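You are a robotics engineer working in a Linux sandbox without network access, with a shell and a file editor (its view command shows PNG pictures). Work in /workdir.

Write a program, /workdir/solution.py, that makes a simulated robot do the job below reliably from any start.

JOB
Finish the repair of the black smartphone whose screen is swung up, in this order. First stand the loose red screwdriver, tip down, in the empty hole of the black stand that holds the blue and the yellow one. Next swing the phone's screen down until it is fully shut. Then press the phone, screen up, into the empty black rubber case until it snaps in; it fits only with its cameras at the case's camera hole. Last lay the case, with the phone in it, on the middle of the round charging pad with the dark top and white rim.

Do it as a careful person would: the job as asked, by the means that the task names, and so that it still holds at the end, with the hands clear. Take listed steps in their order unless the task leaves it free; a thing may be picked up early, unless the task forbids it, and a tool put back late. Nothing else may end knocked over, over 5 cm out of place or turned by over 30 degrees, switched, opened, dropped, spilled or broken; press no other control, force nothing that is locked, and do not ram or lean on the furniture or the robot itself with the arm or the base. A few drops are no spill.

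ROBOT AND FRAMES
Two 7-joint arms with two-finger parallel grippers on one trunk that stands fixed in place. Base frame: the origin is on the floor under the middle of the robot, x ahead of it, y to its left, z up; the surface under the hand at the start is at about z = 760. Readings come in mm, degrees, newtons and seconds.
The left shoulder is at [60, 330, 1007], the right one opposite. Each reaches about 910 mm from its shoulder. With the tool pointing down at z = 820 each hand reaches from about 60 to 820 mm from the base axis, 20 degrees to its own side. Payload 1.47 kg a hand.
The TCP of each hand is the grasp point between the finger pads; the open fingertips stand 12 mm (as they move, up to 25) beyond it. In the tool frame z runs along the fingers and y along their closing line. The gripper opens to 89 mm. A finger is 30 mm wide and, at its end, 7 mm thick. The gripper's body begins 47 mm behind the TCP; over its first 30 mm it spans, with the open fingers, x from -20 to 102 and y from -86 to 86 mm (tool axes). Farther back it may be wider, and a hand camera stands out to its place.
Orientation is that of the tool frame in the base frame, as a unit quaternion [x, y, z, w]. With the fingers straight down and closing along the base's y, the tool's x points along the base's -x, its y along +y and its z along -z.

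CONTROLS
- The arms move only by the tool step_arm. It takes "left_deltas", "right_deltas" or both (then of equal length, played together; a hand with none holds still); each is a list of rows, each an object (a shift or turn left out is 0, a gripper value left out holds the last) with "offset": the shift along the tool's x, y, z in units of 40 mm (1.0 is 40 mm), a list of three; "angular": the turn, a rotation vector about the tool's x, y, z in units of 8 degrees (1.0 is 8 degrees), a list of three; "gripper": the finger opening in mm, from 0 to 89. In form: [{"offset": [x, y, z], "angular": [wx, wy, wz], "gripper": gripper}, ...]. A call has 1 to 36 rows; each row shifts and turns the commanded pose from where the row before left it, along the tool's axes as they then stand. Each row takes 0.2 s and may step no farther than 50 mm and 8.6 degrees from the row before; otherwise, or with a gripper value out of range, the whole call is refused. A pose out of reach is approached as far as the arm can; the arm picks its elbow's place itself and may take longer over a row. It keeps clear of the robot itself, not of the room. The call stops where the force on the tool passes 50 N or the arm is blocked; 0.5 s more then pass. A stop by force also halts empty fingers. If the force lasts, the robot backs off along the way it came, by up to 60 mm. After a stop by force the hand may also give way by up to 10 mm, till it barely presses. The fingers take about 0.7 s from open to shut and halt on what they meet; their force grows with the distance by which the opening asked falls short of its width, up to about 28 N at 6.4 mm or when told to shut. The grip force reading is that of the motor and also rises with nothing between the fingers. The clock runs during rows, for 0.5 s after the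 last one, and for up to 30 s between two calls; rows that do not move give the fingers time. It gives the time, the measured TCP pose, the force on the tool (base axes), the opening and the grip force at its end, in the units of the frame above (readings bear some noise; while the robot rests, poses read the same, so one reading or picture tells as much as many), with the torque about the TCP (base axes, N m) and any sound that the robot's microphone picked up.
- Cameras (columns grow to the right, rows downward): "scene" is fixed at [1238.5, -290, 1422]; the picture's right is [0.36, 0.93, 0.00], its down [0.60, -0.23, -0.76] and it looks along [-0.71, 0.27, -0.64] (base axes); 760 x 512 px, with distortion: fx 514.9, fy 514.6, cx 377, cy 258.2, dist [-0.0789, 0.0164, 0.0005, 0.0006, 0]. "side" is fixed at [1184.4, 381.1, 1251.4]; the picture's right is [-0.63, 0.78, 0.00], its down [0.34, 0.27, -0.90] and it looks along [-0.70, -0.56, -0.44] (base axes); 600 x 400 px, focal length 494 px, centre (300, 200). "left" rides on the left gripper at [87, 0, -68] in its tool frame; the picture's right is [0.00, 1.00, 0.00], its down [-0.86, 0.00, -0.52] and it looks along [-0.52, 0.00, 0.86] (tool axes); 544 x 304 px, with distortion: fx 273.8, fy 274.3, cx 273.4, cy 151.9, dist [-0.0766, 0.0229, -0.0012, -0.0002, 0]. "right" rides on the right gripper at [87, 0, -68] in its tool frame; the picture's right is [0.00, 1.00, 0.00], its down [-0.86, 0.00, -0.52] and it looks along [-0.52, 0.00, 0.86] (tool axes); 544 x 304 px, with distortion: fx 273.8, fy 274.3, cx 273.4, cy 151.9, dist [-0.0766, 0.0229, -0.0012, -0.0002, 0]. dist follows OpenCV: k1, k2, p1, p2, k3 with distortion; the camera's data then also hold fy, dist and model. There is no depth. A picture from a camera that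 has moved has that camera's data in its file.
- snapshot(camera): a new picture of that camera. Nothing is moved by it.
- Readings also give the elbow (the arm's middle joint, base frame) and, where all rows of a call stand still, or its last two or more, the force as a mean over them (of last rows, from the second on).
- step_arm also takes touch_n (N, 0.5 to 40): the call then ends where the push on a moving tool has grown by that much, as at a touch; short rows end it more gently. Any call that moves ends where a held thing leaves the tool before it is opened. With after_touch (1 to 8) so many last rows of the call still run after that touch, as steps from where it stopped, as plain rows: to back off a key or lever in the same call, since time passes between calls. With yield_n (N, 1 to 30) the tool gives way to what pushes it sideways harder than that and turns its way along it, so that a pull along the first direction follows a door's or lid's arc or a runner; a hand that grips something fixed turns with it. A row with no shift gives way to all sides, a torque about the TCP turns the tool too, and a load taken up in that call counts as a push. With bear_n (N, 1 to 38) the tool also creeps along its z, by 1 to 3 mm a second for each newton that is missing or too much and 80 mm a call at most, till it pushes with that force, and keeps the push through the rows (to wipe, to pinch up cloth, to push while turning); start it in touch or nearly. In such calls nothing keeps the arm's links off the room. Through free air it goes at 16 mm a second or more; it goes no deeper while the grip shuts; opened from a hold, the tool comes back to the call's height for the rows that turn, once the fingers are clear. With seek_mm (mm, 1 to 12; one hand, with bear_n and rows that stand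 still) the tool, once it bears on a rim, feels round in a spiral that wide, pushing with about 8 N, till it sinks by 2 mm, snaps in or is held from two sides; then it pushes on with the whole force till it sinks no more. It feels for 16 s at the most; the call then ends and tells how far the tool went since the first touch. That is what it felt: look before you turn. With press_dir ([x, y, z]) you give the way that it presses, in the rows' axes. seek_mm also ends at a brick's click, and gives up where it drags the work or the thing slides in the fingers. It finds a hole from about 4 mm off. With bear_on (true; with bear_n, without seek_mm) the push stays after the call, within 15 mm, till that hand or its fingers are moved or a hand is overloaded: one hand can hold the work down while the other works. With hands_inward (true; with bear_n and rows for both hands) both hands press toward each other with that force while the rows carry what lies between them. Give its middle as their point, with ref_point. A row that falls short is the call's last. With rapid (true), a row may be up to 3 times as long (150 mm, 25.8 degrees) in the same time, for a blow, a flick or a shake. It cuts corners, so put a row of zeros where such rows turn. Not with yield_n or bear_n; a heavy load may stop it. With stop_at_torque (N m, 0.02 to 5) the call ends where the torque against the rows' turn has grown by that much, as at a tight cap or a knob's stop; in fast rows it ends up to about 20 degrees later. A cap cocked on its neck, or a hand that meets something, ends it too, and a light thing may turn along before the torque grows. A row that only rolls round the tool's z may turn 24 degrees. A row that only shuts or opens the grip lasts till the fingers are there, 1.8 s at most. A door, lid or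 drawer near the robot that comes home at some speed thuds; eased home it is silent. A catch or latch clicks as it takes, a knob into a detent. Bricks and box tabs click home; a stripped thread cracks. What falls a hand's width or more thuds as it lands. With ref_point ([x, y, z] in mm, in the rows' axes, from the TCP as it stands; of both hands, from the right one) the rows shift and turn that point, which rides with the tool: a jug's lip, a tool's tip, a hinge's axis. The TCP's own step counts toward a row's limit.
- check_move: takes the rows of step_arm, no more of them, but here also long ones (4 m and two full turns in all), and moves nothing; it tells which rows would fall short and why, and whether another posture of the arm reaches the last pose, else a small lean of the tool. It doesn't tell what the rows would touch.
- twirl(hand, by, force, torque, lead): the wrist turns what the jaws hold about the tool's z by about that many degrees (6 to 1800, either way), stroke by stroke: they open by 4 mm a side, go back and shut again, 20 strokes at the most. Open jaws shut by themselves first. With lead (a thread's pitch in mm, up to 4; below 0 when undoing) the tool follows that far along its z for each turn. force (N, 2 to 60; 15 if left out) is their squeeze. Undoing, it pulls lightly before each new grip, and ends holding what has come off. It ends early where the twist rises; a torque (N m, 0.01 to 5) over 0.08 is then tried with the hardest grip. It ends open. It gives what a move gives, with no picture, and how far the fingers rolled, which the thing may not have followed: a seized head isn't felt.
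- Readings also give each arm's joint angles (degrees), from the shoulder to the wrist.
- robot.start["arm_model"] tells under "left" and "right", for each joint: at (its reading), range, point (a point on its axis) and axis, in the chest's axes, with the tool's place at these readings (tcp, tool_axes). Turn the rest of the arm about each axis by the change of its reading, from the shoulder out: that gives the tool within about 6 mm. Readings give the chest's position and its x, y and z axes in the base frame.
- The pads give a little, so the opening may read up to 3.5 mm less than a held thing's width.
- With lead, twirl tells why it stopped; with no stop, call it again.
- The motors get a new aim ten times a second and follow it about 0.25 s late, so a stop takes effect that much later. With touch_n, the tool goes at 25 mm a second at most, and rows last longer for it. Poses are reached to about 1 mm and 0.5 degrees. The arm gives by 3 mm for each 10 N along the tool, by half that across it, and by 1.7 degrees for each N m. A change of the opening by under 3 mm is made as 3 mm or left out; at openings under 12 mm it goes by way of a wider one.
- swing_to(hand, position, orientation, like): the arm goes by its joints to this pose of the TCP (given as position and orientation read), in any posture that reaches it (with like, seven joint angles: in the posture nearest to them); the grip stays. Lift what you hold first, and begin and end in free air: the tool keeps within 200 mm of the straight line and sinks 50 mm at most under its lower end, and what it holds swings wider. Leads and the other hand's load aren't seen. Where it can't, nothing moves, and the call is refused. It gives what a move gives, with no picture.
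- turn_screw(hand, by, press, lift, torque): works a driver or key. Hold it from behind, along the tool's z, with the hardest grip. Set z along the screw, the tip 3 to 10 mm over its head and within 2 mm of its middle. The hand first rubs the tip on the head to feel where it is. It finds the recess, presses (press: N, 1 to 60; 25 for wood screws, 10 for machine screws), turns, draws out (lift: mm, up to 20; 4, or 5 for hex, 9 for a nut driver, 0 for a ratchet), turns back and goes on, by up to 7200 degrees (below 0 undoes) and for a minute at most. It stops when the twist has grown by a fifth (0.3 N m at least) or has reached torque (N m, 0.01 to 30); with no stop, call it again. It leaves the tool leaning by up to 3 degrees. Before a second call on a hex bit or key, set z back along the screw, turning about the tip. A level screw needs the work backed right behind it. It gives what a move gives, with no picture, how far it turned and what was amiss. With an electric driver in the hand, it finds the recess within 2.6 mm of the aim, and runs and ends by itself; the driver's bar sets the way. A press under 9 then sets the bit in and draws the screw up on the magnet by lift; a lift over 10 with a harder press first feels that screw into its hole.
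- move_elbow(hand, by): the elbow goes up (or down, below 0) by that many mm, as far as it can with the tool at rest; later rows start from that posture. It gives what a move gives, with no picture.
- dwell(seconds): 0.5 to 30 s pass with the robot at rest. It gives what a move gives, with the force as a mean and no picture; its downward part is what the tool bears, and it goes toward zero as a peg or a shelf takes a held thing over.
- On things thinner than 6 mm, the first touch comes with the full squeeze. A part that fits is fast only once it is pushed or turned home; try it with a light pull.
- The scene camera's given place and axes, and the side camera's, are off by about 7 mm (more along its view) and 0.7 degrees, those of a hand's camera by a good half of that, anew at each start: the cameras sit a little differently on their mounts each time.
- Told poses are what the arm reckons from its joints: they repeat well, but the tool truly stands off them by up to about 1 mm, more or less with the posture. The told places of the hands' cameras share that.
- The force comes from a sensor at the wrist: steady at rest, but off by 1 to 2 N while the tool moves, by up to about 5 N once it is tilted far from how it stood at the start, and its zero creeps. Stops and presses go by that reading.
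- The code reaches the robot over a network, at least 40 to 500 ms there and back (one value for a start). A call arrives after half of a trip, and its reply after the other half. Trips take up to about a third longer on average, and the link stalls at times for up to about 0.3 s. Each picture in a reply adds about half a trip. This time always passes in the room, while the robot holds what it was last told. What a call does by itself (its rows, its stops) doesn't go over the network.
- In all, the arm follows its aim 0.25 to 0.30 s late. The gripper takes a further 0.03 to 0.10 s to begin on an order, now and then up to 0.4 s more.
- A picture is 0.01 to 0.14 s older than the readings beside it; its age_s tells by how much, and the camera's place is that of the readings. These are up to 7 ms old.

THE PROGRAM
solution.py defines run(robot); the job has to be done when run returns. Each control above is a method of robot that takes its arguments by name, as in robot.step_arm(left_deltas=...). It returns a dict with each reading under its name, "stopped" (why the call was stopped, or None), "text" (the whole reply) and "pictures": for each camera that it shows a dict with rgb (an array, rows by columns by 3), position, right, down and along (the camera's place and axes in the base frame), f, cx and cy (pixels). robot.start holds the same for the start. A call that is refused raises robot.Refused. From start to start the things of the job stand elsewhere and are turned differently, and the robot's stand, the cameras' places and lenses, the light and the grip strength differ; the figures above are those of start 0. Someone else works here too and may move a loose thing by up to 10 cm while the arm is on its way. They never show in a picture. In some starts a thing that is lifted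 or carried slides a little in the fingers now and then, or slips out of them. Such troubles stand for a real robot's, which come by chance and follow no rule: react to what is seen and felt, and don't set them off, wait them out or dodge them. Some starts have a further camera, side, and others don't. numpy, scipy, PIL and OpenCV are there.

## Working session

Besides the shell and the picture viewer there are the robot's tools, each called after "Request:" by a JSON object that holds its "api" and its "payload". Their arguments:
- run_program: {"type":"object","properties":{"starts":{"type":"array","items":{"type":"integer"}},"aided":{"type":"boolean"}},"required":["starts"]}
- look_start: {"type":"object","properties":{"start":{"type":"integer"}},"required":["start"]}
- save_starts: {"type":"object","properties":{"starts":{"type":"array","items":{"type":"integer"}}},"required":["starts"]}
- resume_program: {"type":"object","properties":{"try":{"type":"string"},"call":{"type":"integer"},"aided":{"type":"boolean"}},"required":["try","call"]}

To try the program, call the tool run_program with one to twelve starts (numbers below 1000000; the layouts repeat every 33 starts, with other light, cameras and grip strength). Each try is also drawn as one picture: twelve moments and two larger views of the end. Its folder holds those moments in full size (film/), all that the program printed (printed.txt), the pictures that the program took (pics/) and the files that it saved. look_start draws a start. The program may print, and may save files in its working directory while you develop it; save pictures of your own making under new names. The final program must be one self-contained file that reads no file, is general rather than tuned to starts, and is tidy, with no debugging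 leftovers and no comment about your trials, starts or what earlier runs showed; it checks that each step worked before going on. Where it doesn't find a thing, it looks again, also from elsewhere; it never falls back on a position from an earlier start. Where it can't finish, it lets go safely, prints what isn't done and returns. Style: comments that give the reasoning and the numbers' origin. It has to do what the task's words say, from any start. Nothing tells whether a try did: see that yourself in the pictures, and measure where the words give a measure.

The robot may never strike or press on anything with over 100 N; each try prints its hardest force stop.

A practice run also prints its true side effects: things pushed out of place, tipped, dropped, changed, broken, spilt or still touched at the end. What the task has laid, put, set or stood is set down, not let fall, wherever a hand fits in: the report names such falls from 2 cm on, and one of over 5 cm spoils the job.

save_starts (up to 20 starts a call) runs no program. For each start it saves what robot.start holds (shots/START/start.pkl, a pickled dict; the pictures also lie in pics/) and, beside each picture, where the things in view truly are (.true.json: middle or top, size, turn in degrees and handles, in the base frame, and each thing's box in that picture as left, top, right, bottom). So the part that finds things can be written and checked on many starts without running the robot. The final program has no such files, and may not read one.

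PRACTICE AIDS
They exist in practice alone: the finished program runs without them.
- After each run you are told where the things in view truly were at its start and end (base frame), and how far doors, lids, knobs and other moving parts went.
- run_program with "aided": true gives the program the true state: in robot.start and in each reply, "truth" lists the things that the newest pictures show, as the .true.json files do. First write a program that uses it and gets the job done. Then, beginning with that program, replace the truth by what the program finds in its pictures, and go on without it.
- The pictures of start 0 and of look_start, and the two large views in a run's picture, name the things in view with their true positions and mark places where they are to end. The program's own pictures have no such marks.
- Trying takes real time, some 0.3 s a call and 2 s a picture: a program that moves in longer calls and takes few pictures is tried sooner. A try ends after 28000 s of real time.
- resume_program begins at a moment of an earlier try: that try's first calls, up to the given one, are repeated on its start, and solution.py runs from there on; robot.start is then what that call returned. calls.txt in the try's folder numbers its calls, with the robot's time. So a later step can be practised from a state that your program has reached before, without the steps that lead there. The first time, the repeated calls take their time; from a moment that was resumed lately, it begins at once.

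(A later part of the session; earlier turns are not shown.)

View /workdir/runs/066_start209/film.png

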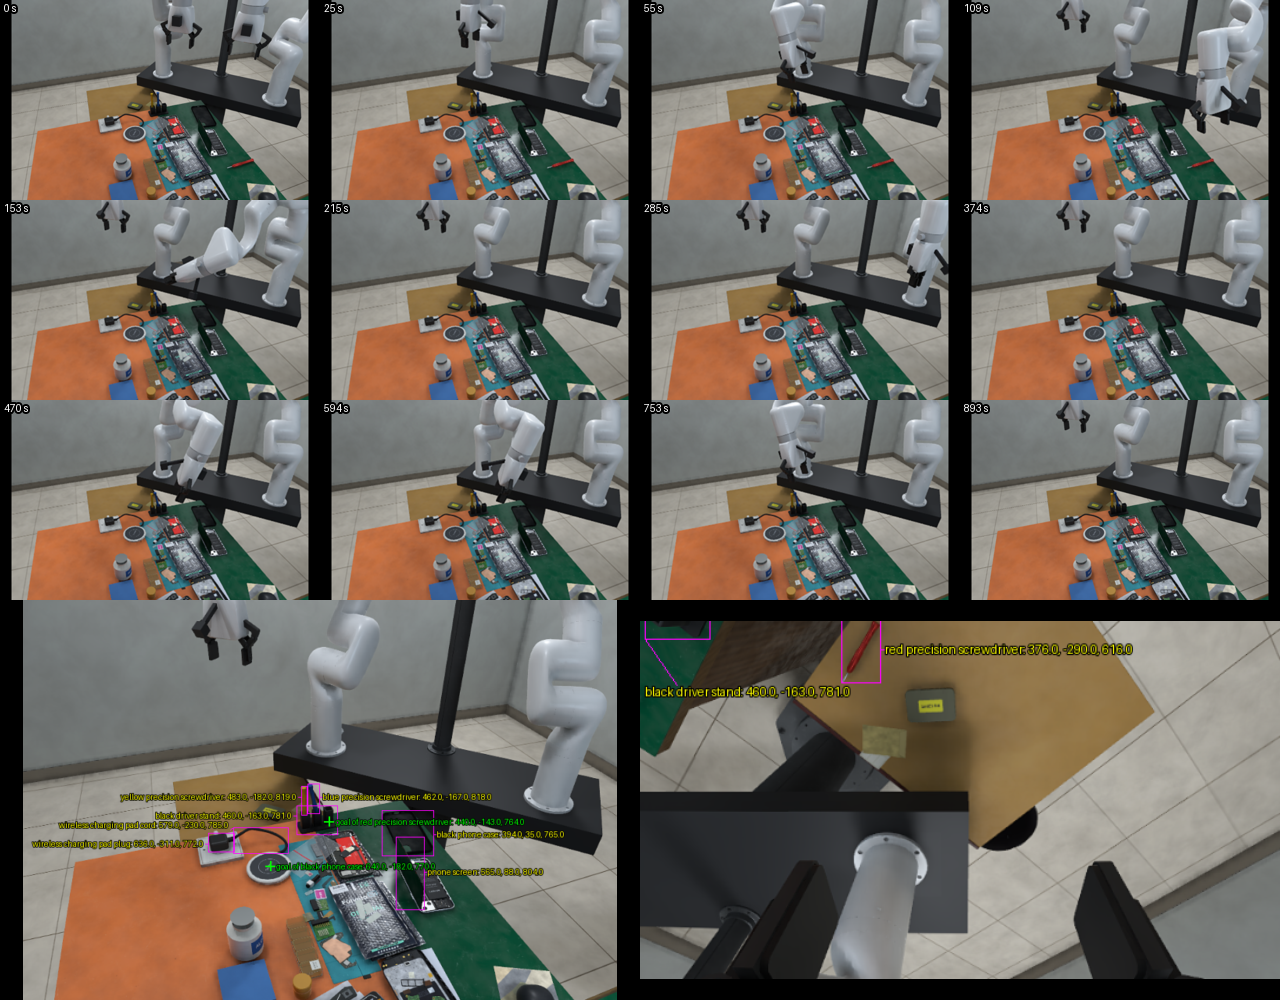

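Request:
{"api": "run_program", "payload": {"starts": [310,311,312,313,314,315,316,317,318,319,320,321], "aided": true}}

```text
start 310: the program ran to its end; ended at 358 s after 179 calls; force stops 0; side effects: none; picture: runs/076_start310/film.png
truly, at the start (base frame, mm): red precision screwdriver middle [608.0, 240.0, 766.0], turned -135.0 degrees; front driver stand hole top [440.0, -143.0, 764.0], turned -135.0 degrees; phone screen middle [565.0, 87.0, 804.0], turned to 95.0 degrees (shut 0.0, open 115.0); black phone case middle [368.0, -30.0, 765.0], turned -49.0 degrees; charging pad top [638.0, -185.0, 770.0], turned 40.0 degrees; blue precision screwdriver middle [463.0, -163.0, 819.0], turned -135.0 degrees; yellow precision screwdriver middle [483.0, -182.0, 819.0], turned -135.0 degrees; black driver stand middle [460.0, -163.0, 781.0], turned -135.0 degrees; black speaker module middle [525.0, -51.0, 772.0], turned 163.0 degrees; red phone battery middle [521.0, -49.0, 768.0], turned -139.0 degrees; opened phone middle [528.0, -57.0, 767.0], turned -139.0 degrees; grey loudspeaker middle [544.0, -120.0, 763.0], turned -135.0 degrees; flat screen pouch middle [529.0, -56.0, 762.0], turned -134.0 degrees; clear zip bag middle [566.0, -125.0, 766.0], its own corners [[523.0, -68.0, 773.0], [495.0, -136.0, 770.0], [610.0, -182.0, 761.0], [636.0, -113.0, 761.0]], 100% lying open; black sub board middle [579.0, -98.0, 762.0], turned -135.0 degrees; case side button middle [378.0, 17.0, 765.0], slid to -0.0 (shut 0.0, open 1.0)
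truly, at the end (base frame, mm): red precision screwdriver middle [440.0, -146.0, 819.0], turned 0.0 degrees; front driver stand hole top [440.0, -143.0, 764.0], turned -135.0 degrees; phone screen middle [632.0, -182.0, 779.0], turned to -0.0 degrees (shut 0.0, open 115.0); black phone case middle [631.0, -182.0, 775.0], turned 77.0 degrees; charging pad top [643.0, -183.0, 770.0], turned 29.0 degrees; yellow precision screwdriver middle [483.0, -182.0, 819.0], turned -135.0 degrees; blue precision screwdriver middle [463.0, -163.0, 819.0], turned -135.0 degrees; black driver stand middle [460.0, -163.0, 781.0], turned -135.0 degrees; wireless charging pad plug middle [636.0, -311.0, 772.0], turned -135.0 degrees
truly, parts that move: phone screen turns from 0 (shut) to 115 (open) degrees: 95 at the start, -0 to 95 on the way, -0 at the end; case side button slides from 0 (shut) to 1 (open) mm: -0 at the start, -0 to -0 on the way, -0 at the end; battery connector turns from 0 (shut) to 45 (open) degrees: 0 at the start, 0 to 0 on the way, 0 at the end; screen connector turns from 0 (shut) to 45 (open) degrees: 0 at the start, 0 to 0 on the way, 0 at the end; right mouse button slides from 0 (shut) to 1 (open) mm: -0 at the start, -0 to -0 on the way, -0 at the end; phone power key slides from 0 (shut) to 1 (open) mm: -0 at the start, -0 to -0 on the way, -0 at the end; alcohol pump dish slides from 0 (shut) to 6 (open) mm: -0 at the start, -0 to -0 on the way, -0 at the end; fifth organiser lid turns from 0 (shut) to 120 (open) degrees: -0 at the start, -0 to -0 on the way, -0 at the end

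start 311: the program ran to its end; ended at 356 s after 170 calls; force stops 0; side effects: none; picture: runs/076_start311/film.png
truly, at the start (base frame, mm): red precision screwdriver middle [608.0, 241.0, 766.0], turned -135.0 degrees; front driver stand hole top [440.0, -143.0, 764.0], turned -135.0 degrees; phone screen middle [565.0, 88.0, 804.0], turned to 95.0 degrees (shut 0.0, open 115.0); black phone case middle [356.0, -23.0, 765.0], turned -6.0 degrees; charging pad top [640.0, -182.0, 770.0], turned 14.0 degrees; yellow precision screwdriver middle [483.0, -182.0, 819.0], turned -135.0 degrees; blue precision screwdriver middle [463.0, -163.0, 819.0], turned -135.0 degrees; black driver stand middle [460.0, -163.0, 781.0], turned -135.0 degrees; clear zip bag middle [565.0, -126.0, 765.0], its own corners [[519.0, -72.0, 774.0], [495.0, -141.0, 769.0], [611.0, -181.0, 761.0], [635.0, -112.0, 762.0]], 100% lying open; grey loudspeaker middle [544.0, -120.0, 763.0], turned -135.0 degrees; black sub board middle [579.0, -98.0, 762.0], turned -135.0 degrees; grey earpiece flex middle [596.0, -115.0, 762.0], turned -135.0 degrees; black speaker module middle [525.0, -51.0, 772.0], turned 163.0 degrees; opened phone middle [528.0, -56.0, 767.0], turned -139.0 degrees; wireless charging pad cord middle [656.0, -228.0, 784.0]; wireless charging pad middle [640.0, -182.0, 765.0], turned 14.0 degrees
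truly, at the end (base frame, mm): red precision screwdriver middle [440.0, -147.0, 819.0], turned 0.0 degrees; front driver stand hole top [440.0, -143.0, 764.0], turned -135.0 degrees; phone screen middle [640.0, -182.0, 778.0], turned to -0.0 degrees (shut 0.0, open 115.0); black phone case middle [640.0, -182.0, 775.0], turned 66.0 degrees; charging pad top [640.0, -183.0, 770.0], turned 13.0 degrees; yellow precision screwdriver middle [483.0, -182.0, 819.0], turned -135.0 degrees; blue precision screwdriver middle [463.0, -163.0, 819.0], turned -135.0 degrees; black driver stand middle [460.0, -163.0, 781.0], turned -135.0 degrees; wireless charging pad plug middle [636.0, -311.0, 772.0], turned -135.0 degrees
truly, parts that move: phone screen turns from 0 (shut) to 115 (open) degrees: 95 at the start, -0 to 95 on the way, -0 at the end; screen connector turns from 0 (shut) to 45 (open) degrees: 0 at the start, 0 to 0 on the way, 0 at the end; battery connector turns from 0 (shut) to 45 (open) degrees: 0 at the start, 0 to 0 on the way, 0 at the end; right mouse button slides from 0 (shut) to 1 (open) mm: -0 at the start, -0 to -0 on the way, -0 at the end; case side button slides from 0 (shut) to 1 (open) mm: -0 at the start, -0 to -0 on the way, -0 at the end; alcohol pump dish slides from 0 (shut) to 6 (open) mm: -0 at the start, -0 to -0 on the way, -0 at the end; fifth organiser lid turns from 0 (shut) to 120 (open) degrees: -0 at the start, -0 to -0 on the way, -0 at the end; fourth organiser lid turns from 0 (shut) to 120 (open) degrees: -0 at the start, -0 to -0 on the way, -0 at the end

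start 312: the program ran to its end; ended at 388 s after 210 calls; force stops 0; side effects: none; picture: runs/076_start312/film.png
truly, at the start (base frame, mm): red precision screwdriver middle [310.0, 350.0, 766.0], turned -90.0 degrees; front driver stand hole top [462.0, -40.0, 764.0], turned -90.0 degrees; phone screen middle [388.0, 211.0, 804.0], turned to 95.0 degrees (shut 0.0, open 115.0); black phone case middle [298.0, 9.0, 765.0], turned -72.0 degrees; charging pad top [632.0, 70.0, 770.0], turned 174.0 degrees; blue precision screwdriver middle [492.0, -38.0, 819.0], turned -90.0 degrees; yellow precision screwdriver middle [520.0, -38.0, 819.0], turned -90.0 degrees; black driver stand middle [490.0, -40.0, 781.0], turned -90.0 degrees; black speaker module middle [458.0, 85.0, 772.0], turned -152.0 degrees; grey loudspeaker middle [520.0, 50.0, 763.0], turned -90.0 degrees; red phone battery middle [453.0, 84.0, 768.0], turned -94.0 degrees; opened phone middle [464.0, 83.0, 767.0], turned -94.0 degrees; clear zip bag middle [540.0, 57.0, 765.0], its own corners [[469.0, 61.0, 775.0], [502.0, -4.0, 767.0], [612.0, 52.0, 761.0], [578.0, 118.0, 763.0]], 100% lying open; flat screen pouch middle [464.0, 84.0, 762.0], turned -89.0 degrees; microscope head middle [438.0, 741.0, 972.0], slid to -0.0 (shut 0.0, open 50.0); black sub board middle [529.0, 90.0, 762.0], turned -90.0 degrees
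truly, at the end (base frame, mm): red precision screwdriver middle [459.0, -42.0, 819.0], turned 62.0 degrees; front driver stand hole top [462.0, -40.0, 764.0], turned -90.0 degrees; phone screen middle [635.0, 70.0, 778.0], turned to -0.0 degrees (shut 0.0, open 115.0); black phone case middle [635.0, 70.0, 775.0], turned 113.0 degrees; charging pad top [632.0, 69.0, 770.0], turned 174.0 degrees; right mouse button middle [349.0, 540.0, 780.0], slid to -0.0 (shut 0.0, open 1.0); black computer mouse middle [324.0, 523.0, 777.0], turned -112.0 degrees; left mouse button middle [321.0, 551.0, 781.0], slid to -0.0 (shut 0.0, open 1.0); microscope head middle [438.0, 741.0, 972.0], slid to -0.0 (shut 0.0, open 50.0); patterned cloth scrap middle [320.0, 499.0, 760.0], its own corners [[305.0, 575.0, 760.0], [251.0, 464.0, 760.0], [334.0, 424.0, 760.0], [388.0, 535.0, 760.0]], 100% lying open; black card tray middle [482.0, 413.0, 772.0], turned -19.0 degrees; stripped phone chassis middle [479.0, 455.0, 769.0], turned -88.0 degrees; green main board middle [489.0, 462.0, 772.0], turned -110.0 degrees; white paper slip middle [461.0, 420.0, 760.0], its own corners [[424.0, 491.0, 760.0], [413.0, 356.0, 760.0], [497.0, 349.0, 760.0], [508.0, 485.0, 760.0]], 100% lying open; black back cover middle [470.0, 437.0, 763.0], turned -86.0 degrees; red tweezers arm middle [359.0, 616.0, 764.0], turned to 2.6 degrees (shut 0.0, open 3.0)
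truly, parts that move: phone screen turns from 0 (shut) to 115 (open) degrees: 95 at the start, -0 to 95 on the way, -0 at the end; microscope head slides from 0 (shut) to 50 (open) mm: -0 at the start, -0 to -0 on the way, -0 at the end; battery connector turns from 0 (shut) to 45 (open) degrees: 0 at the start, 0 to 0 on the way, 0 at the end; screen connector turns from 0 (shut) to 45 (open) degrees: 0 at the start, 0 to 0 on the way, 0 at the end; right mouse button slides from 0 (shut) to 1 (open) mm: -0 at the start, -0 to -0 on the way, -0 at the end; left mouse button slides from 0 (shut) to 1 (open) mm: -0 at the start, -0 to -0 on the way, -0 at the end; red tweezers arm turns from 0 (shut) to 3 (open) degrees: 2.6 at the start, 2.6 to 2.6 on the way, 2.6 at the end; case side button slides from 0 (shut) to 1 (open) mm: -0 at the start, -0 to -0 on the way, -0 at the end

start 313: the program ran to its end; ended at 634 s after 303 calls; force stops 0; side effects: none; picture: runs/076_start313/film.png
truly, at the start (base frame, mm): red precision screwdriver middle [573.0, 205.0, 766.0], turned -135.0 degrees; front driver stand hole top [404.0, -178.0, 764.0], turned -135.0 degrees; phone screen middle [530.0, 52.0, 804.0], turned to 95.0 degrees (shut 0.0, open 115.0); black phone case middle [390.0, -30.0, 765.0], turned -138.0 degrees; charging pad top [605.0, -218.0, 770.0], turned 140.0 degrees; blue precision screwdriver middle [428.0, -198.0, 819.0], turned -135.0 degrees; yellow precision screwdriver middle [447.0, -218.0, 819.0], turned -135.0 degrees; black driver stand middle [424.0, -198.0, 781.0], turned -135.0 degrees; patterned cloth scrap middle [685.0, 304.0, 760.0], its own corners [[729.0, 368.0, 760.0], [612.0, 327.0, 760.0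], [641.0, 241.0, 760.0], [759.0, 281.0, 760.0]], 100% lying open; black computer mouse middle [705.0, 317.0, 777.0], turned -157.0 degrees; black phone battery middle [500.0, 87.0, 763.0], turned -143.0 degrees; black smartphone middle [507.0, 82.0, 763.0], turned -143.0 degrees; screen connector middle [524.0, 72.0, 764.0], turned to 0.0 degrees (shut 0.0, open 45.0); right mouse button middle [734.0, 312.0, 780.0], slid to -0.0 (shut 0.0, open 1.0); left mouse button middle [722.0, 340.0, 781.0], slid to -0.0 (shut 0.0, open 1.0); mouse wheel middle [732.0, 329.0, 778.0], turned to -0.0 degrees (shut 0.0, open 360.0)
truly, at the end (base frame, mm): red precision screwdriver middle [405.0, -173.0, 818.0], turned 10.0 degrees; front driver stand hole top [404.0, -178.0, 764.0], turned -135.0 degrees; phone screen middle [608.0, -221.0, 778.0], turned to -0.0 degrees (shut 0.0, open 115.0); black phone case middle [608.0, -221.0, 775.0], turned 78.0 degrees; charging pad top [605.0, -218.0, 770.0], turned 141.0 degrees; yellow precision screwdriver middle [447.0, -218.0, 819.0], turned -135.0 degrees; blue precision screwdriver middle [427.0, -198.0, 819.0], turned -135.0 degrees; black driver stand middle [424.0, -198.0, 781.0], turned -135.0 degrees; wireless charging pad plug middle [601.0, -346.0, 772.0], turned -135.0 degrees; salmon soldering mat middle [546.0, 620.0, 761.0], turned -135.0 degrees; wireless charging pad cord middle [563.0, -246.0, 781.0]; phone power key middle [567.0, -240.0, 775.0], slid to -0.0 (shut 0.0, open 1.0); blue repaired board middle [608.0, 594.0, 764.0], turned -123.0 degrees
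truly, parts that move: phone screen turns from 0 (shut) to 115 (open) degrees: 95 at the start, -0 to 95 on the way, -0 at the end; screen connector turns from 0 (shut) to 45 (open) degrees: 0 at the start, 0 to 0 on the way, 0 at the end; right mouse button slides from 0 (shut) to 1 (open) mm: -0 at the start, -0 to -0 on the way, -0 at the end; left mouse button slides from 0 (shut) to 1 (open) mm: -0 at the start, -0 to -0 on the way, -0 at the end; mouse wheel turns from 0 (shut) to 360 (open) degrees: -0 at the start, -0 to -0 on the way, -0 at the end; battery connector turns from 0 (shut) to 45 (open) degrees: 0 at the start, 0 to 0 on the way, 0 at the end; case side button slides from 0 (shut) to 1 (open) mm: -0 at the start, -0 to -0 on the way, -0 at the end; phone power key slides from 0 (shut) to 1 (open) mm: -0 at the start, -0 to -0 on the way, -0 at the end
Trying to stand the red screwdriver in its hole: the red screwdriver slipped out of the fingers.
Trying to stand the red screwdriver in its hole: the screwdriver's tip missed the hole.
Trying to stand the red screwdriver in its hole: the red screwdriver slipped out of the fingers.

start 314: the program ran to its end; ended at 319 s after 164 calls; force stops 0; side effects: none; picture: runs/076_start314/film.png
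truly, at the start (base frame, mm): red precision screwdriver middle [260.0, 600.0, 766.0], turned -90.0 degrees; front driver stand hole top [412.0, 210.0, 764.0], turned -90.0 degrees; phone screen middle [338.0, 461.0, 804.0], turned to 95.0 degrees (shut 0.0, open 115.0); black phone case middle [274.0, 241.0, 765.0], turned -109.0 degrees; charging pad top [582.0, 321.0, 770.0], turned 177.0 degrees; blue precision screwdriver middle [442.0, 212.0, 819.0], turned -90.0 degrees; yellow precision screwdriver middle [470.0, 212.0, 819.0], turned -90.0 degrees; square processor chip middle [25.0, 830.0, 763.0], turned -82.0 degrees; tiny power chip middle [0.0, 818.0, 763.0], turned -36.0 degrees; black memory chip middle [4.0, 852.0, 763.0], turned -59.0 degrees; yellow oil bottle cap middle [168.0, 935.0, 828.0], turned -90.0 degrees; black driver stand middle [440.0, 210.0, 781.0], turned -90.0 degrees; blue repaired board middle [10.0, 900.0, 764.0], turned -78.0 degrees; left mouse button middle [271.0, 801.0, 781.0], slid to -0.0 (shut 0.0, open 1.0); salmon soldering mat middle [-52.0, 875.0, 761.0], turned -90.0 degrees; black computer mouse middle [274.0, 773.0, 777.0], turned -112.0 degrees
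truly, at the end (base frame, mm): red precision screwdriver middle [409.0, 212.0, 819.0], turned 117.0 degrees; front driver stand hole top [412.0, 210.0, 764.0], turned -90.0 degrees; phone screen middle [587.0, 325.0, 778.0], turned to -0.0 degrees (shut 0.0, open 115.0); black phone case middle [587.0, 325.0, 775.0], turned 121.0 degrees; charging pad top [582.0, 321.0, 770.0], turned 177.0 degrees; masking tape piece middle [438.0, 502.0, 777.0], turned -90.0 degrees; masking tape piece middle [451.0, 498.0, 777.0], turned -90.0 degrees; masking tape piece middle [438.0, 524.0, 777.0], turned -90.0 degrees; taped screen pouch middle [439.0, 510.0, 773.0], turned -89.0 degrees; navy screen pouch middle [430.0, 514.0, 766.0], turned -88.0 degrees; silver bubble pouch middle [414.0, 513.0, 761.0], turned -88.0 degrees; black speaker module middle [408.0, 335.0, 772.0], turned -152.0 degrees; red phone battery middle [403.0, 334.0, 768.0], turned -94.0 degrees; opened phone middle [414.0, 333.0, 767.0], turned -94.0 degrees; brown flex cable middle [470.0, 407.0, 762.0], turned -90.0 degrees; flat screen pouch middle [414.0, 334.0, 762.0], turned -89.0 degrees
truly, parts that move: phone screen turns from 0 (shut) to 115 (open) degrees: 95 at the start, -0 to 95 on the way, -0 at the end; left mouse button slides from 0 (shut) to 1 (open) mm: -0 at the start, -0 to -0 on the way, -0 at the end; case side button slides from 0 (shut) to 1 (open) mm: -0 at the start, -0 to -0 on the way, -0 at the end; battery connector turns from 0 (shut) to 45 (open) degrees: 0 at the start, 0 to 0 on the way, 0 at the end; screen connector turns from 0 (shut) to 45 (open) degrees: 0 at the start, 0 to 0 on the way, 0 at the end; right mouse button slides from 0 (shut) to 1 (open) mm: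 -0 at the start, -0 to -0 on the way, -0 at the end; mouse wheel turns from 0 (shut) to 360 (open) degrees: -0 at the start, -0 to -0 on the way, -0 at the end; phone power key slides from 0 (shut) to 1 (open) mm: -0 at the start, -0 to -0 on the way, -0 at the end

start 315: the program ran to its end; ended at 374 s after 176 calls; force stops 0; side effects: none; picture: runs/076_start315/film.png
truly, at the start (base frame, mm): red precision screwdriver middle [260.0, 600.0, 766.0], turned -90.0 degrees; front driver stand hole top [412.0, 210.0, 764.0], turned -90.0 degrees; phone screen middle [338.0, 461.0, 804.0], turned to 95.0 degrees (shut 0.0, open 115.0); black phone case middle [237.0, 288.0, 765.0], turned -86.0 degrees; charging pad top [578.0, 273.0, 770.0], turned 169.0 degrees; yellow precision screwdriver middle [470.0, 212.0, 819.0], turned -90.0 degrees; blue precision screwdriver middle [442.0, 212.0, 819.0], turned -90.0 degrees; black driver stand middle [440.0, 210.0, 781.0], turned -90.0 degrees; square processor chip middle [25.0, 830.0, 763.0], turned -82.0 degrees; tiny power chip middle [0.0, 818.0, 763.0], turned -36.0 degrees; yellow oil bottle cap middle [168.0, 935.0, 828.0], turned -90.0 degrees; black memory chip middle [4.0, 852.0, 763.0], turned -59.0 degrees; blue repaired board middle [10.0, 900.0, 764.0], turned -78.0 degrees; left mouse button middle [271.0, 801.0, 781.0], slid to -0.0 (shut 0.0, open 1.0); salmon soldering mat middle [-52.0, 875.0, 761.0], turned -90.0 degrees; black computer mouse middle [274.0, 773.0, 777.0], turned -112.0 degrees
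truly, at the end (base frame, mm): red precision screwdriver middle [409.0, 213.0, 819.0], turned 118.0 degrees; front driver stand hole top [412.0, 210.0, 764.0], turned -90.0 degrees; phone screen middle [577.0, 272.0, 778.0], turned to -0.0 degrees (shut 0.0, open 115.0); black phone case middle [577.0, 272.0, 775.0], turned 66.0 degrees; charging pad top [578.0, 272.0, 770.0], turned 169.0 degrees; masking tape piece middle [438.0, 502.0, 777.0], turned -90.0 degrees; masking tape piece middle [451.0, 498.0, 777.0], turned -90.0 degrees; masking tape piece middle [438.0, 524.0, 777.0], turned -90.0 degrees; taped screen pouch middle [439.0, 510.0, 773.0], turned -89.0 degrees; navy screen pouch middle [430.0, 514.0, 766.0], turned -88.0 degrees; silver bubble pouch middle [414.0, 513.0, 761.0], turned -88.0 degrees; black speaker module middle [408.0, 335.0, 772.0], turned -152.0 degrees; red phone battery middle [403.0, 334.0, 768.0], turned -94.0 degrees; opened phone middle [414.0, 333.0, 767.0], turned -94.0 degrees; brown flex cable middle [470.0, 407.0, 762.0], turned -90.0 degrees; flat screen pouch middle [414.0, 334.0, 762.0], turned -89.0 degrees
truly, parts that move: phone screen turns from 0 (shut) to 115 (open) degrees: 95 at the start, -0 to 95 on the way, -0 at the end; left mouse button slides from 0 (shut) to 1 (open) mm: -0 at the start, -0 to -0 on the way, -0 at the end; battery connector turns from 0 (shut) to 45 (open) degrees: 0 at the start, 0 to 0 on the way, 0 at the end; screen connector turns from 0 (shut) to 45 (open) degrees: 0 at the start, 0 to 0 on the way, 0 at the end; case side button slides from 0 (shut) to 1 (open) mm: -0 at the start, -0 to -0 on the way, -0 at the end; right mouse button slides from 0 (shut) to 1 (open) mm: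 -0 at the start, -0 to -0 on the way, -0 at the end; mouse wheel turns from 0 (shut) to 360 (open) degrees: -0 at the start, -0 to -0 on the way, -0 at the end; phone power key slides from 0 (shut) to 1 (open) mm: -0 at the start, -0 to -0 on the way, -0 at the end

start 316: the program ran to its end; ended at 415 s after 212 calls; force stops 0; side effects: none; picture: runs/076_start316/film.png
truly, at the start (base frame, mm): red precision screwdriver middle [537.0, 170.0, 766.0], turned -135.0 degrees; front driver stand hole top [369.0, -213.0, 764.0], turned -135.0 degrees; phone screen middle [494.0, 17.0, 804.0], turned to 95.0 degrees (shut 0.0, open 115.0); black phone case middle [293.0, -70.0, 765.0], turned -165.0 degrees; charging pad top [559.0, -264.0, 770.0], turned 120.0 degrees; blue precision screwdriver middle [392.0, -233.0, 819.0], turned -135.0 degrees; yellow precision screwdriver middle [412.0, -253.0, 819.0], turned -135.0 degrees; black driver stand middle [389.0, -233.0, 781.0], turned -135.0 degrees; black speaker module middle [454.0, -122.0, 772.0], turned 163.0 degrees; black phone battery middle [464.0, 52.0, 763.0], turned -143.0 degrees; grey loudspeaker middle [473.0, -191.0, 763.0], turned -135.0 degrees; opened phone middle [458.0, -127.0, 767.0], turned -139.0 degrees; red phone battery middle [451.0, -119.0, 768.0], turned -139.0 degrees; clear zip bag middle [492.0, -201.0, 765.0], its own corners [[445.0, -148.0, 775.0], [422.0, -217.0, 765.0], [539.0, -255.0, 761.0], [561.0, -185.0, 761.0]], 100% lying open; black smartphone middle [471.0, 47.0, 763.0], turned -143.0 degrees; flat screen pouch middle [458.0, -126.0, 762.0], turned -134.0 degrees
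truly, at the end (base frame, mm): red precision screwdriver middle [366.0, -210.0, 818.0], turned 78.0 degrees; front driver stand hole top [370.0, -213.0, 764.0], turned -135.0 degrees; phone screen middle [560.0, -263.0, 778.0], turned to -0.0 degrees (shut 0.0, open 115.0); black phone case middle [560.0, -262.0, 775.0], turned 12.0 degrees; charging pad top [551.0, -258.0, 770.0], turned 123.0 degrees; yellow precision screwdriver middle [412.0, -253.0, 819.0], turned -136.0 degrees; blue precision screwdriver middle [392.0, -233.0, 819.0], turned -135.0 degrees; square processor chip middle [534.0, 499.0, 763.0], turned -127.0 degrees; wireless charging pad plug middle [566.0, -382.0, 772.0], turned -135.0 degrees; black memory chip middle [534.0, 529.0, 763.0], turned -104.0 degrees; black driver stand middle [389.0, -233.0, 781.0], turned -135.0 degrees; salmon soldering mat middle [511.0, 585.0, 761.0], turned -135.0 degrees; wireless charging pad cord middle [532.0, -279.0, 787.0]; blue repaired board middle [573.0, 559.0, 764.0], turned -123.0 degrees; black phone battery middle [564.0, -270.0, 774.0], turned 12.0 degrees; black smartphone middle [560.0, -262.0, 774.0], turned 12.0 degrees
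truly, parts that move: phone screen turns from 0 (shut) to 115 (open) degrees: 95 at the start, -0 to 95 on the way, -0 at the end; screen connector turns from 0 (shut) to 45 (open) degrees: 0 at the start, 0 to 0 on the way, 0 at the end; battery connector turns from 0 (shut) to 45 (open) degrees: 0 at the start, 0 to 0 on the way, 0 at the end; right mouse button slides from 0 (shut) to 1 (open) mm: -0 at the start, -0 to -0 on the way, -0 at the end; left mouse button slides from 0 (shut) to 1 (open) mm: -0 at the start, -0 to -0 on the way, -0 at the end; mouse wheel turns from 0 (shut) to 360 (open) degrees: -0 at the start, -0 to -0 on the way, -0 at the end; case side button slides from 0 (shut) to 1 (open) mm: -0 at the start, -0 to -0 on the way, -0 at the end; alcohol pump dish slides from 0 (shut) to 6 (open) mm: -0 at the start, -0 to -0 on the way, -0 at the end
Trying to stand the red screwdriver in its hole: the red screwdriver slipped out of the fingers.

start 317: the program ran to its end; ended at 480 s after 208 calls; force stops 0; side effects: none; picture: runs/076_start317/film.png
truly, at the start (base frame, mm): red precision screwdriver middle [643.0, 205.0, 766.0], turned -135.0 degrees; front driver stand hole top [475.0, -178.0, 764.0], turned -135.0 degrees; phone screen middle [600.0, 52.0, 804.0], turned to 95.0 degrees (shut 0.0, open 115.0); black phone case middle [443.0, 1.0, 765.0], turned 129.0 degrees; charging pad top [674.0, -219.0, 770.0], turned 33.0 degrees; blue precision screwdriver middle [498.0, -198.0, 819.0], turned -135.0 degrees; yellow precision screwdriver middle [518.0, -218.0, 819.0], turned -135.0 degrees; black driver stand middle [495.0, -198.0, 781.0], turned -135.0 degrees; black phone battery middle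 [570.0, 87.0, 763.0], turned -143.0 degrees; black smartphone middle [577.0, 82.0, 763.0], turned -143.0 degrees; battery connector middle [578.0, 59.0, 764.0], turned to 0.0 degrees (shut 0.0, open 45.0); screen connector middle [595.0, 72.0, 764.0], turned to 0.0 degrees (shut 0.0, open 45.0); case side button middle [431.0, -45.0, 765.0], slid to -0.0 (shut 0.0, open 1.0); black speaker module middle [560.0, -87.0, 772.0], turned 163.0 degrees; grey loudspeaker middle [579.0, -155.0, 763.0], turned -135.0 degrees; red phone battery middle [557.0, -84.0, 768.0], turned -139.0 degrees
truly, at the end (base frame, mm): red precision screwdriver middle [475.0, -182.0, 819.0], turned 0.0 degrees; front driver stand hole top [475.0, -178.0, 764.0], turned -135.0 degrees; phone screen middle [667.0, -216.0, 779.0], turned to -0.0 degrees (shut 0.0, open 115.0); black phone case middle [667.0, -216.0, 775.0], turned 72.0 degrees; charging pad top [674.0, -219.0, 770.0], turned 32.0 degrees; yellow precision screwdriver middle [518.0, -218.0, 819.0], turned -135.0 degrees; blue precision screwdriver middle [498.0, -198.0, 819.0], turned -135.0 degrees; black driver stand middle [495.0, -198.0, 781.0], turned -135.0 degrees
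truly, parts that move: phone screen turns from 0 (shut) to 115 (open) degrees: 95 at the start, -0 to 95 on the way, -0 at the end; battery connector turns from 0 (shut) to 45 (open) degrees: 0 at the start, 0 to 0 on the way, 0 at the end; screen connector turns from 0 (shut) to 45 (open) degrees: 0 at the start, 0 to 0 on the way, 0 at the end; case side button slides from 0 (shut) to 1 (open) mm: -0 at the start, -0 to -0 on the way, -0 at the end; right mouse button slides from 0 (shut) to 1 (open) mm: -0 at the start, -0 to -0 on the way, -0 at the end; phone power key slides from 0 (shut) to 1 (open) mm: -0 at the start, -0 to -0 on the way, -0 at the end; alcohol pump dish slides from 0 (shut) to 6 (open) mm: -0 at the start, -0 to -0 on the way, -0 at the end; fifth organiser lid turns from 0 (shut) to 120 (open) degrees: -0 at the start, -0 to -0 on the way, -0 at the end
Trying to lay the case on the charging pad: the phone in its case slipped out of the fingers.

start 318: the program ran to its end; ended at 468 s after 201 calls; force stops 0; side effects: none; picture: runs/076_start318/film.png
truly, at the start (base frame, mm): red precision screwdriver middle [573.0, 205.0, 766.0], turned -135.0 degrees; front driver stand hole top [404.0, -178.0, 764.0], turned -135.0 degrees; phone screen middle [530.0, 52.0, 804.0], turned to 95.0 degrees (shut 0.0, open 115.0); black phone case middle [314.0, -41.0, 765.0], turned 56.0 degrees; charging pad top [603.0, -219.0, 770.0], turned 35.0 degrees; blue precision screwdriver middle [428.0, -198.0, 819.0], turned -135.0 degrees; yellow precision screwdriver middle [447.0, -218.0, 819.0], turned -135.0 degrees; black driver stand middle [424.0, -198.0, 781.0], turned -135.0 degrees; black speaker module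 middle [490.0, -87.0, 772.0], turned 163.0 degrees; grey loudspeaker middle [509.0, -155.0, 763.0], turned -135.0 degrees; red phone battery middle [486.0, -84.0, 768.0], turned -139.0 degrees; opened phone middle [493.0, -92.0, 767.0], turned -139.0 degrees; clear zip bag middle [531.0, -162.0, 766.0], its own corners [[484.0, -108.0, 774.0], [461.0, -178.0, 769.0], [575.0, -217.0, 760.0], [601.0, -148.0, 762.0]], 100% lying open; flat screen pouch middle [494.0, -91.0, 762.0], turned -134.0 degrees; black sub board middle [544.0, -133.0, 762.0], turned -135.0 degrees; grey earpiece flex middle [561.0, -150.0, 762.0], turned -135.0 degrees
truly, at the end (base frame, mm): red precision screwdriver middle [407.0, -178.0, 819.0], turned 89.0 degrees; front driver stand hole top [405.0, -178.0, 764.0], turned -138.0 degrees; phone screen middle [595.0, -216.0, 779.0], turned to -0.0 degrees (shut 0.0, open 115.0); black phone case middle [595.0, -216.0, 775.0], turned 72.0 degrees; charging pad top [603.0, -219.0, 770.0], turned 34.0 degrees; yellow precision screwdriver middle [443.0, -223.0, 819.0], turned -138.0 degrees; blue precision screwdriver middle [426.0, -201.0, 819.0], turned -138.0 degrees; black driver stand middle [424.0, -199.0, 781.0], turned -138.0 degrees; wireless charging pad plug middle [601.0, -346.0, 772.0], turned -135.0 degrees; salmon soldering mat middle [546.0, 620.0, 761.0], turned -135.0 degrees; phone power key middle [552.0, -231.0, 775.0], slid to -0.0 (shut 0.0, open 1.0); blue repaired board middle [608.0, 594.0, 764.0], turned -123.0 degrees
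truly, parts that move: phone screen turns from 0 (shut) to 115 (open) degrees: 95 at the start, -0 to 95 on the way, -0 at the end; screen connector turns from 0 (shut) to 45 (open) degrees: 0 at the start, 0 to 0 on the way, 0 at the end; battery connector turns from 0 (shut) to 45 (open) degrees: 0 at the start, 0 to 0 on the way, 0 at the end; right mouse button slides from 0 (shut) to 1 (open) mm: -0 at the start, -0 to -0 on the way, -0 at the end; left mouse button slides from 0 (shut) to 1 (open) mm: -0 at the start, -0 to -0 on the way, -0 at the end; mouse wheel turns from 0 (shut) to 360 (open) degrees: -0 at the start, -0 to -0 on the way, -0 at the end; case side button slides from 0 (shut) to 1 (open) mm: -0 at the start, -0 to -0 on the way, -0 at the end; phone power key slides from 0 (shut) to 1 (open) mm: -0 at the start, -0 to -0 on the way, -0 at the end
Trying to stand the red screwdriver in its hole: the red screwdriver is not where it was.

start 319: the program ran to its end; ended at 645 s after 288 calls; force stops 0; side effects: none; picture: runs/076_start319/film.png
truly, at the start (base frame, mm): red precision screwdriver middle [608.0, 241.0, 766.0], turned -135.0 degrees; front driver stand hole top [440.0, -143.0, 764.0], turned -135.0 degrees; phone screen middle [565.0, 88.0, 804.0], turned to 95.0 degrees (shut 0.0, open 115.0); black phone case middle [367.0, -11.0, 765.0], turned 103.0 degrees; charging pad top [640.0, -182.0, 770.0], turned 0.0 degrees; blue precision screwdriver middle [463.0, -163.0, 819.0], turned -135.0 degrees; yellow precision screwdriver middle [483.0, -182.0, 819.0], turned -135.0 degrees; black driver stand middle [460.0, -163.0, 781.0], turned -135.0 degrees; black speaker module middle [525.0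, -51.0, 772.0], turned 163.0 degrees; red phone battery middle [521.0, -49.0, 768.0], turned -139.0 degrees; opened phone middle [528.0, -56.0, 767.0], turned -139.0 degrees; grey loudspeaker middle [544.0, -120.0, 763.0], turned -135.0 degrees; flat screen pouch middle [529.0, -56.0, 762.0], turned -134.0 degrees; clear zip bag middle [564.0, -127.0, 765.0], its own corners [[518.0, -73.0, 774.0], [494.0, -143.0, 768.0], [611.0, -181.0, 761.0], [635.0, -111.0, 762.0]], 100% lying open; black sub board middle [579.0, -98.0, 762.0], turned -135.0 degrees; grey earpiece flex middle [596.0, -115.0, 762.0], turned -135.0 degrees
truly, at the end (base frame, mm): red precision screwdriver middle [445.0, -144.0, 818.0], turned 1.0 degrees; front driver stand hole top [440.0, -143.0, 764.0], turned -135.0 degrees; phone screen middle [641.0, -182.0, 778.0], turned to -0.0 degrees (shut 0.0, open 115.0); black phone case middle [641.0, -182.0, 775.0], turned -162.0 degrees; charging pad top [640.0, -182.0, 770.0], turned 0.0 degrees; yellow precision screwdriver middle [483.0, -182.0, 819.0], turned -135.0 degrees; blue precision screwdriver middle [463.0, -163.0, 819.0], turned -135.0 degrees; square processor chip middle [604.0, 569.0, 763.0], turned -127.0 degrees; black driver stand middle [460.0, -163.0, 781.0], turned -135.0 degrees; black memory chip middle [605.0, 600.0, 763.0], turned -104.0 degrees; wireless charging pad plug middle [636.0, -311.0, 772.0], turned -135.0 degrees
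truly, parts that move: phone screen turns from 0 (shut) to 115 (open) degrees: 95 at the start, -0 to 95 on the way, -0 at the end; battery connector turns from 0 (shut) to 45 (open) degrees: 0 at the start, 0 to 0 on the way, 0 at the end; screen connector turns from 0 (shut) to 45 (open) degrees: 0 at the start, 0 to 0 on the way, 0 at the end; right mouse button slides from 0 (shut) to 1 (open) mm: -0 at the start, -0 to -0 on the way, -0 at the end; left mouse button slides from 0 (shut) to 1 (open) mm: -0 at the start, -0 to -0 on the way, -0 at the end; mouse wheel turns from 0 (shut) to 360 (open) degrees: -0 at the start, -0 to -0 on the way, -0 at the end; case side button slides from 0 (shut) to 1 (open) mm: -0 at the start, -0 to -0 on the way, -0 at the end; phone power key slides from 0 (shut) to 1 (open) mm: -0 at the start, -0 to -0 on the way, -0 at the end
Trying to press the phone into its case: the phone doesn't snap in.

start 320: the program ran to its end; ended at 986 s after 536 calls; force stops 0; side effects: charging pad tipped; charging pad cord was pushed out of place; picture: runs/076_start320/film.png
truly, at the start (base frame, mm): red precision screwdriver middle [608.0, 241.0, 766.0], turned -135.0 degrees; front driver stand hole top [440.0, -143.0, 764.0], turned -135.0 degrees; phone screen middle [565.0, 88.0, 804.0], turned to 95.0 degrees (shut 0.0, open 115.0); black phone case middle [380.0, -6.0, 765.0], turned 136.0 degrees; charging pad top [611.0, -207.0, 770.0], turned 134.0 degrees; blue precision screwdriver middle [463.0, -163.0, 819.0], turned -135.0 degrees; yellow precision screwdriver middle [483.0, -183.0, 819.0], turned -135.0 degrees; black driver stand middle [460.0, -163.0, 781.0], turned -135.0 degrees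; clear zip bag middle [530.0, -160.0, 776.0], its own corners [[491.0, -110.0, 779.0], [485.0, -174.0, 772.0], [582.0, -192.0, 760.0], [571.0, -160.0, 805.0]], 65% lying open; grey loudspeaker middle [544.0, -120.0, 763.0], turned -136.0 degrees; wireless charging pad cord middle [590.0, -215.0, 790.0]; case side button middle [374.0, -53.0, 765.0], slid to -0.0 (shut 0.0, open 1.0); black speaker module middle [525.0, -53.0, 772.0], turned 164.0 degrees; red phone battery middle [521.0, -51.0, 768.0], turned -138.0 degrees; opened phone middle [528.0, -59.0, 767.0], turned -138.0 degrees; flat screen pouch middle [529.0, -56.0, 762.0], turned -134.0 degrees
truly, at the end (base frame, mm): red precision screwdriver middle [439.0, -141.0, 819.0], turned 119.0 degrees; front driver stand hole top [440.0, -143.0, 764.0], turned -135.0 degrees; phone screen middle [387.0, -2.0, 769.0], turned to -0.0 degrees (shut 0.0, open 115.0); black phone case middle [387.0, -2.0, 765.0], turned 136.0 degrees; charging pad top [532.0, -295.0, 673.0], turned -142.0 degrees; yellow precision screwdriver middle [483.0, -183.0, 819.0], turned -135.0 degrees; blue precision screwdriver middle [463.0, -163.0, 819.0], turned -135.0 degrees; wireless charging pad cord middle [550.0, -292.0, 762.0]; black driver stand middle [460.0, -163.0, 781.0], turned -135.0 degrees; wireless charging pad plug middle [636.0, -311.0, 772.0], turned -135.0 degrees
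truly, parts that move: phone screen turns from 0 (shut) to 115 (open) degrees: 95 at the start, -0 to 95 on the way, -0 at the end; case side button slides from 0 (shut) to 1 (open) mm: -0 at the start, -0 to -0 on the way, -0 at the end; screen connector turns from 0 (shut) to 45 (open) degrees: 0 at the start, 0 to 0 on the way, 0 at the end; battery connector turns from 0 (shut) to 45 (open) degrees: 0 at the start, 0 to 0 on the way, 0 at the end; right mouse button slides from 0 (shut) to 1 (open) mm: -0 at the start, -0 to -0 on the way, -0 at the end; phone power key slides from 0 (shut) to 1 (open) mm: -0 at the start, -0 to -0 on the way, -0 at the end; alcohol pump dish slides from 0 (shut) to 6 (open) mm: -0 at the start, -0 to -0 on the way, -0 at the end; fifth organiser lid turns from 0 (shut) to 120 (open) degrees: -0 at the start, -0 to -0 on the way, -0 at the end
Trying to stand the red screwdriver in its hole: the red screwdriver is not where it was.
Trying to stand the red screwdriver in its hole: the left arm's move ended early (out of reach).
Trying to press the phone into its case: the shut phone slipped out of the fingers.
Trying to press the phone into its case: the shut phone slipped out of the fingers.
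Trying to lay the case on the charging pad: the pad is not where it was.
Trying to lay the case on the charging pad: the pad is not where it was.
Trying to lay the case on the charging pad: the charging pad is nowhere to be seen.
Trying to lay the case on the charging pad: the charging pad is nowhere to be seen.
Trying to lay the case on the charging pad: the charging pad is nowhere to be seen.
Trying to lay the case on the charging pad: the charging pad is nowhere to be seen.
Trying to lay the case on the charging pad: the charging pad is nowhere to be seen.
Trying to lay the case on the charging pad: the charging pad is nowhere to be seen.
Trying to lay the case on the charging pad: the charging pad is nowhere to be seen.
Trying to lay the case on the charging pad: the charging pad is nowhere to be seen.
Not done: lay the case on the charging pad.

start 321: the program ran to its end; ended at 362 s after 180 calls; force stops 0; side effects: none; picture: runs/076_start321/film.png
truly, at the start (base frame, mm): red precision screwdriver middle [608.0, 241.0, 766.0], turned -135.0 degrees; front driver stand hole top [440.0, -143.0, 764.0], turned -135.0 degrees; phone screen middle [565.0, 88.0, 804.0], turned to 95.0 degrees (shut 0.0, open 115.0); black phone case middle [371.0, 3.0, 765.0], turned -29.0 degrees; charging pad top [639.0, -183.0, 770.0], turned 30.0 degrees; blue precision screwdriver middle [463.0, -163.0, 819.0], turned -135.0 degrees; yellow precision screwdriver middle [483.0, -182.0, 819.0], turned -135.0 degrees; black driver stand middle [460.0, -163.0, 781.0], turned -135.0 degrees; grey loudspeaker middle [544.0, -120.0, 763.0], turned -135.0 degrees; clear zip bag middle [565.0, -126.0, 766.0], its own corners [[519.0, -72.0, 774.0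], [495.0, -142.0, 769.0], [610.0, -181.0, 761.0], [635.0, -112.0, 762.0]], 100% lying open; black speaker module middle [525.0, -51.0, 772.0], turned 163.0 degrees; opened phone middle [528.0, -56.0, 767.0], turned -139.0 degrees; red phone battery middle [521.0, -49.0, 768.0], turned -139.0 degrees; flat screen pouch middle [529.0, -56.0, 762.0], turned -134.0 degrees; black sub board middle [579.0, -98.0, 762.0], turned -135.0 degrees; grey earpiece flex middle [596.0, -115.0, 762.0], turned -135.0 degrees
truly, at the end (base frame, mm): red precision screwdriver middle [442.0, -140.0, 819.0], turned 0.0 degrees; front driver stand hole top [440.0, -143.0, 764.0], turned -135.0 degrees; phone screen middle [634.0, -183.0, 779.0], turned to -0.0 degrees (shut 0.0, open 115.0); black phone case middle [634.0, -183.0, 775.0], turned 72.0 degrees; charging pad top [641.0, -183.0, 770.0], turned 26.0 degrees; yellow precision screwdriver middle [483.0, -182.0, 819.0], turned -135.0 degrees; blue precision screwdriver middle [463.0, -163.0, 819.0], turned -135.0 degrees; square processor chip middle [604.0, 569.0, 763.0], turned -127.0 degrees; black driver stand middle [460.0, -163.0, 781.0], turned -135.0 degrees; black memory chip middle [605.0, 600.0, 763.0], turned -104.0 degrees; wireless charging pad plug middle [636.0, -311.0, 772.0], turned -135.0 degrees
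truly, parts that move: phone screen turns from 0 (shut) to 115 (open) degrees: 95 at the start, -0 to 95 on the way, -0 at the end; battery connector turns from 0 (shut) to 45 (open) degrees: 0 at the start, 0 to 0 on the way, 0 at the end; screen connector turns from 0 (shut) to 45 (open) degrees: 0 at the start, 0 to 0 on the way, 0 at the end; right mouse button slides from 0 (shut) to 1 (open) mm: -0 at the start, -0 to -0 on the way, -0 at the end; left mouse button slides from 0 (shut) to 1 (open) mm: -0 at the start, -0 to -0 on the way, -0 at the end; mouse wheel turns from 0 (shut) to 360 (open) degrees: -0 at the start, -0 to -0 on the way, -0 at the end; case side button slides from 0 (shut) to 1 (open) mm: -0 at the start, -0 to -0 on the way, -0 at the end; phone power key slides from 0 (shut) to 1 (open) mm: -0 at the start, -0 to -0 on the way, -0 at the end
```

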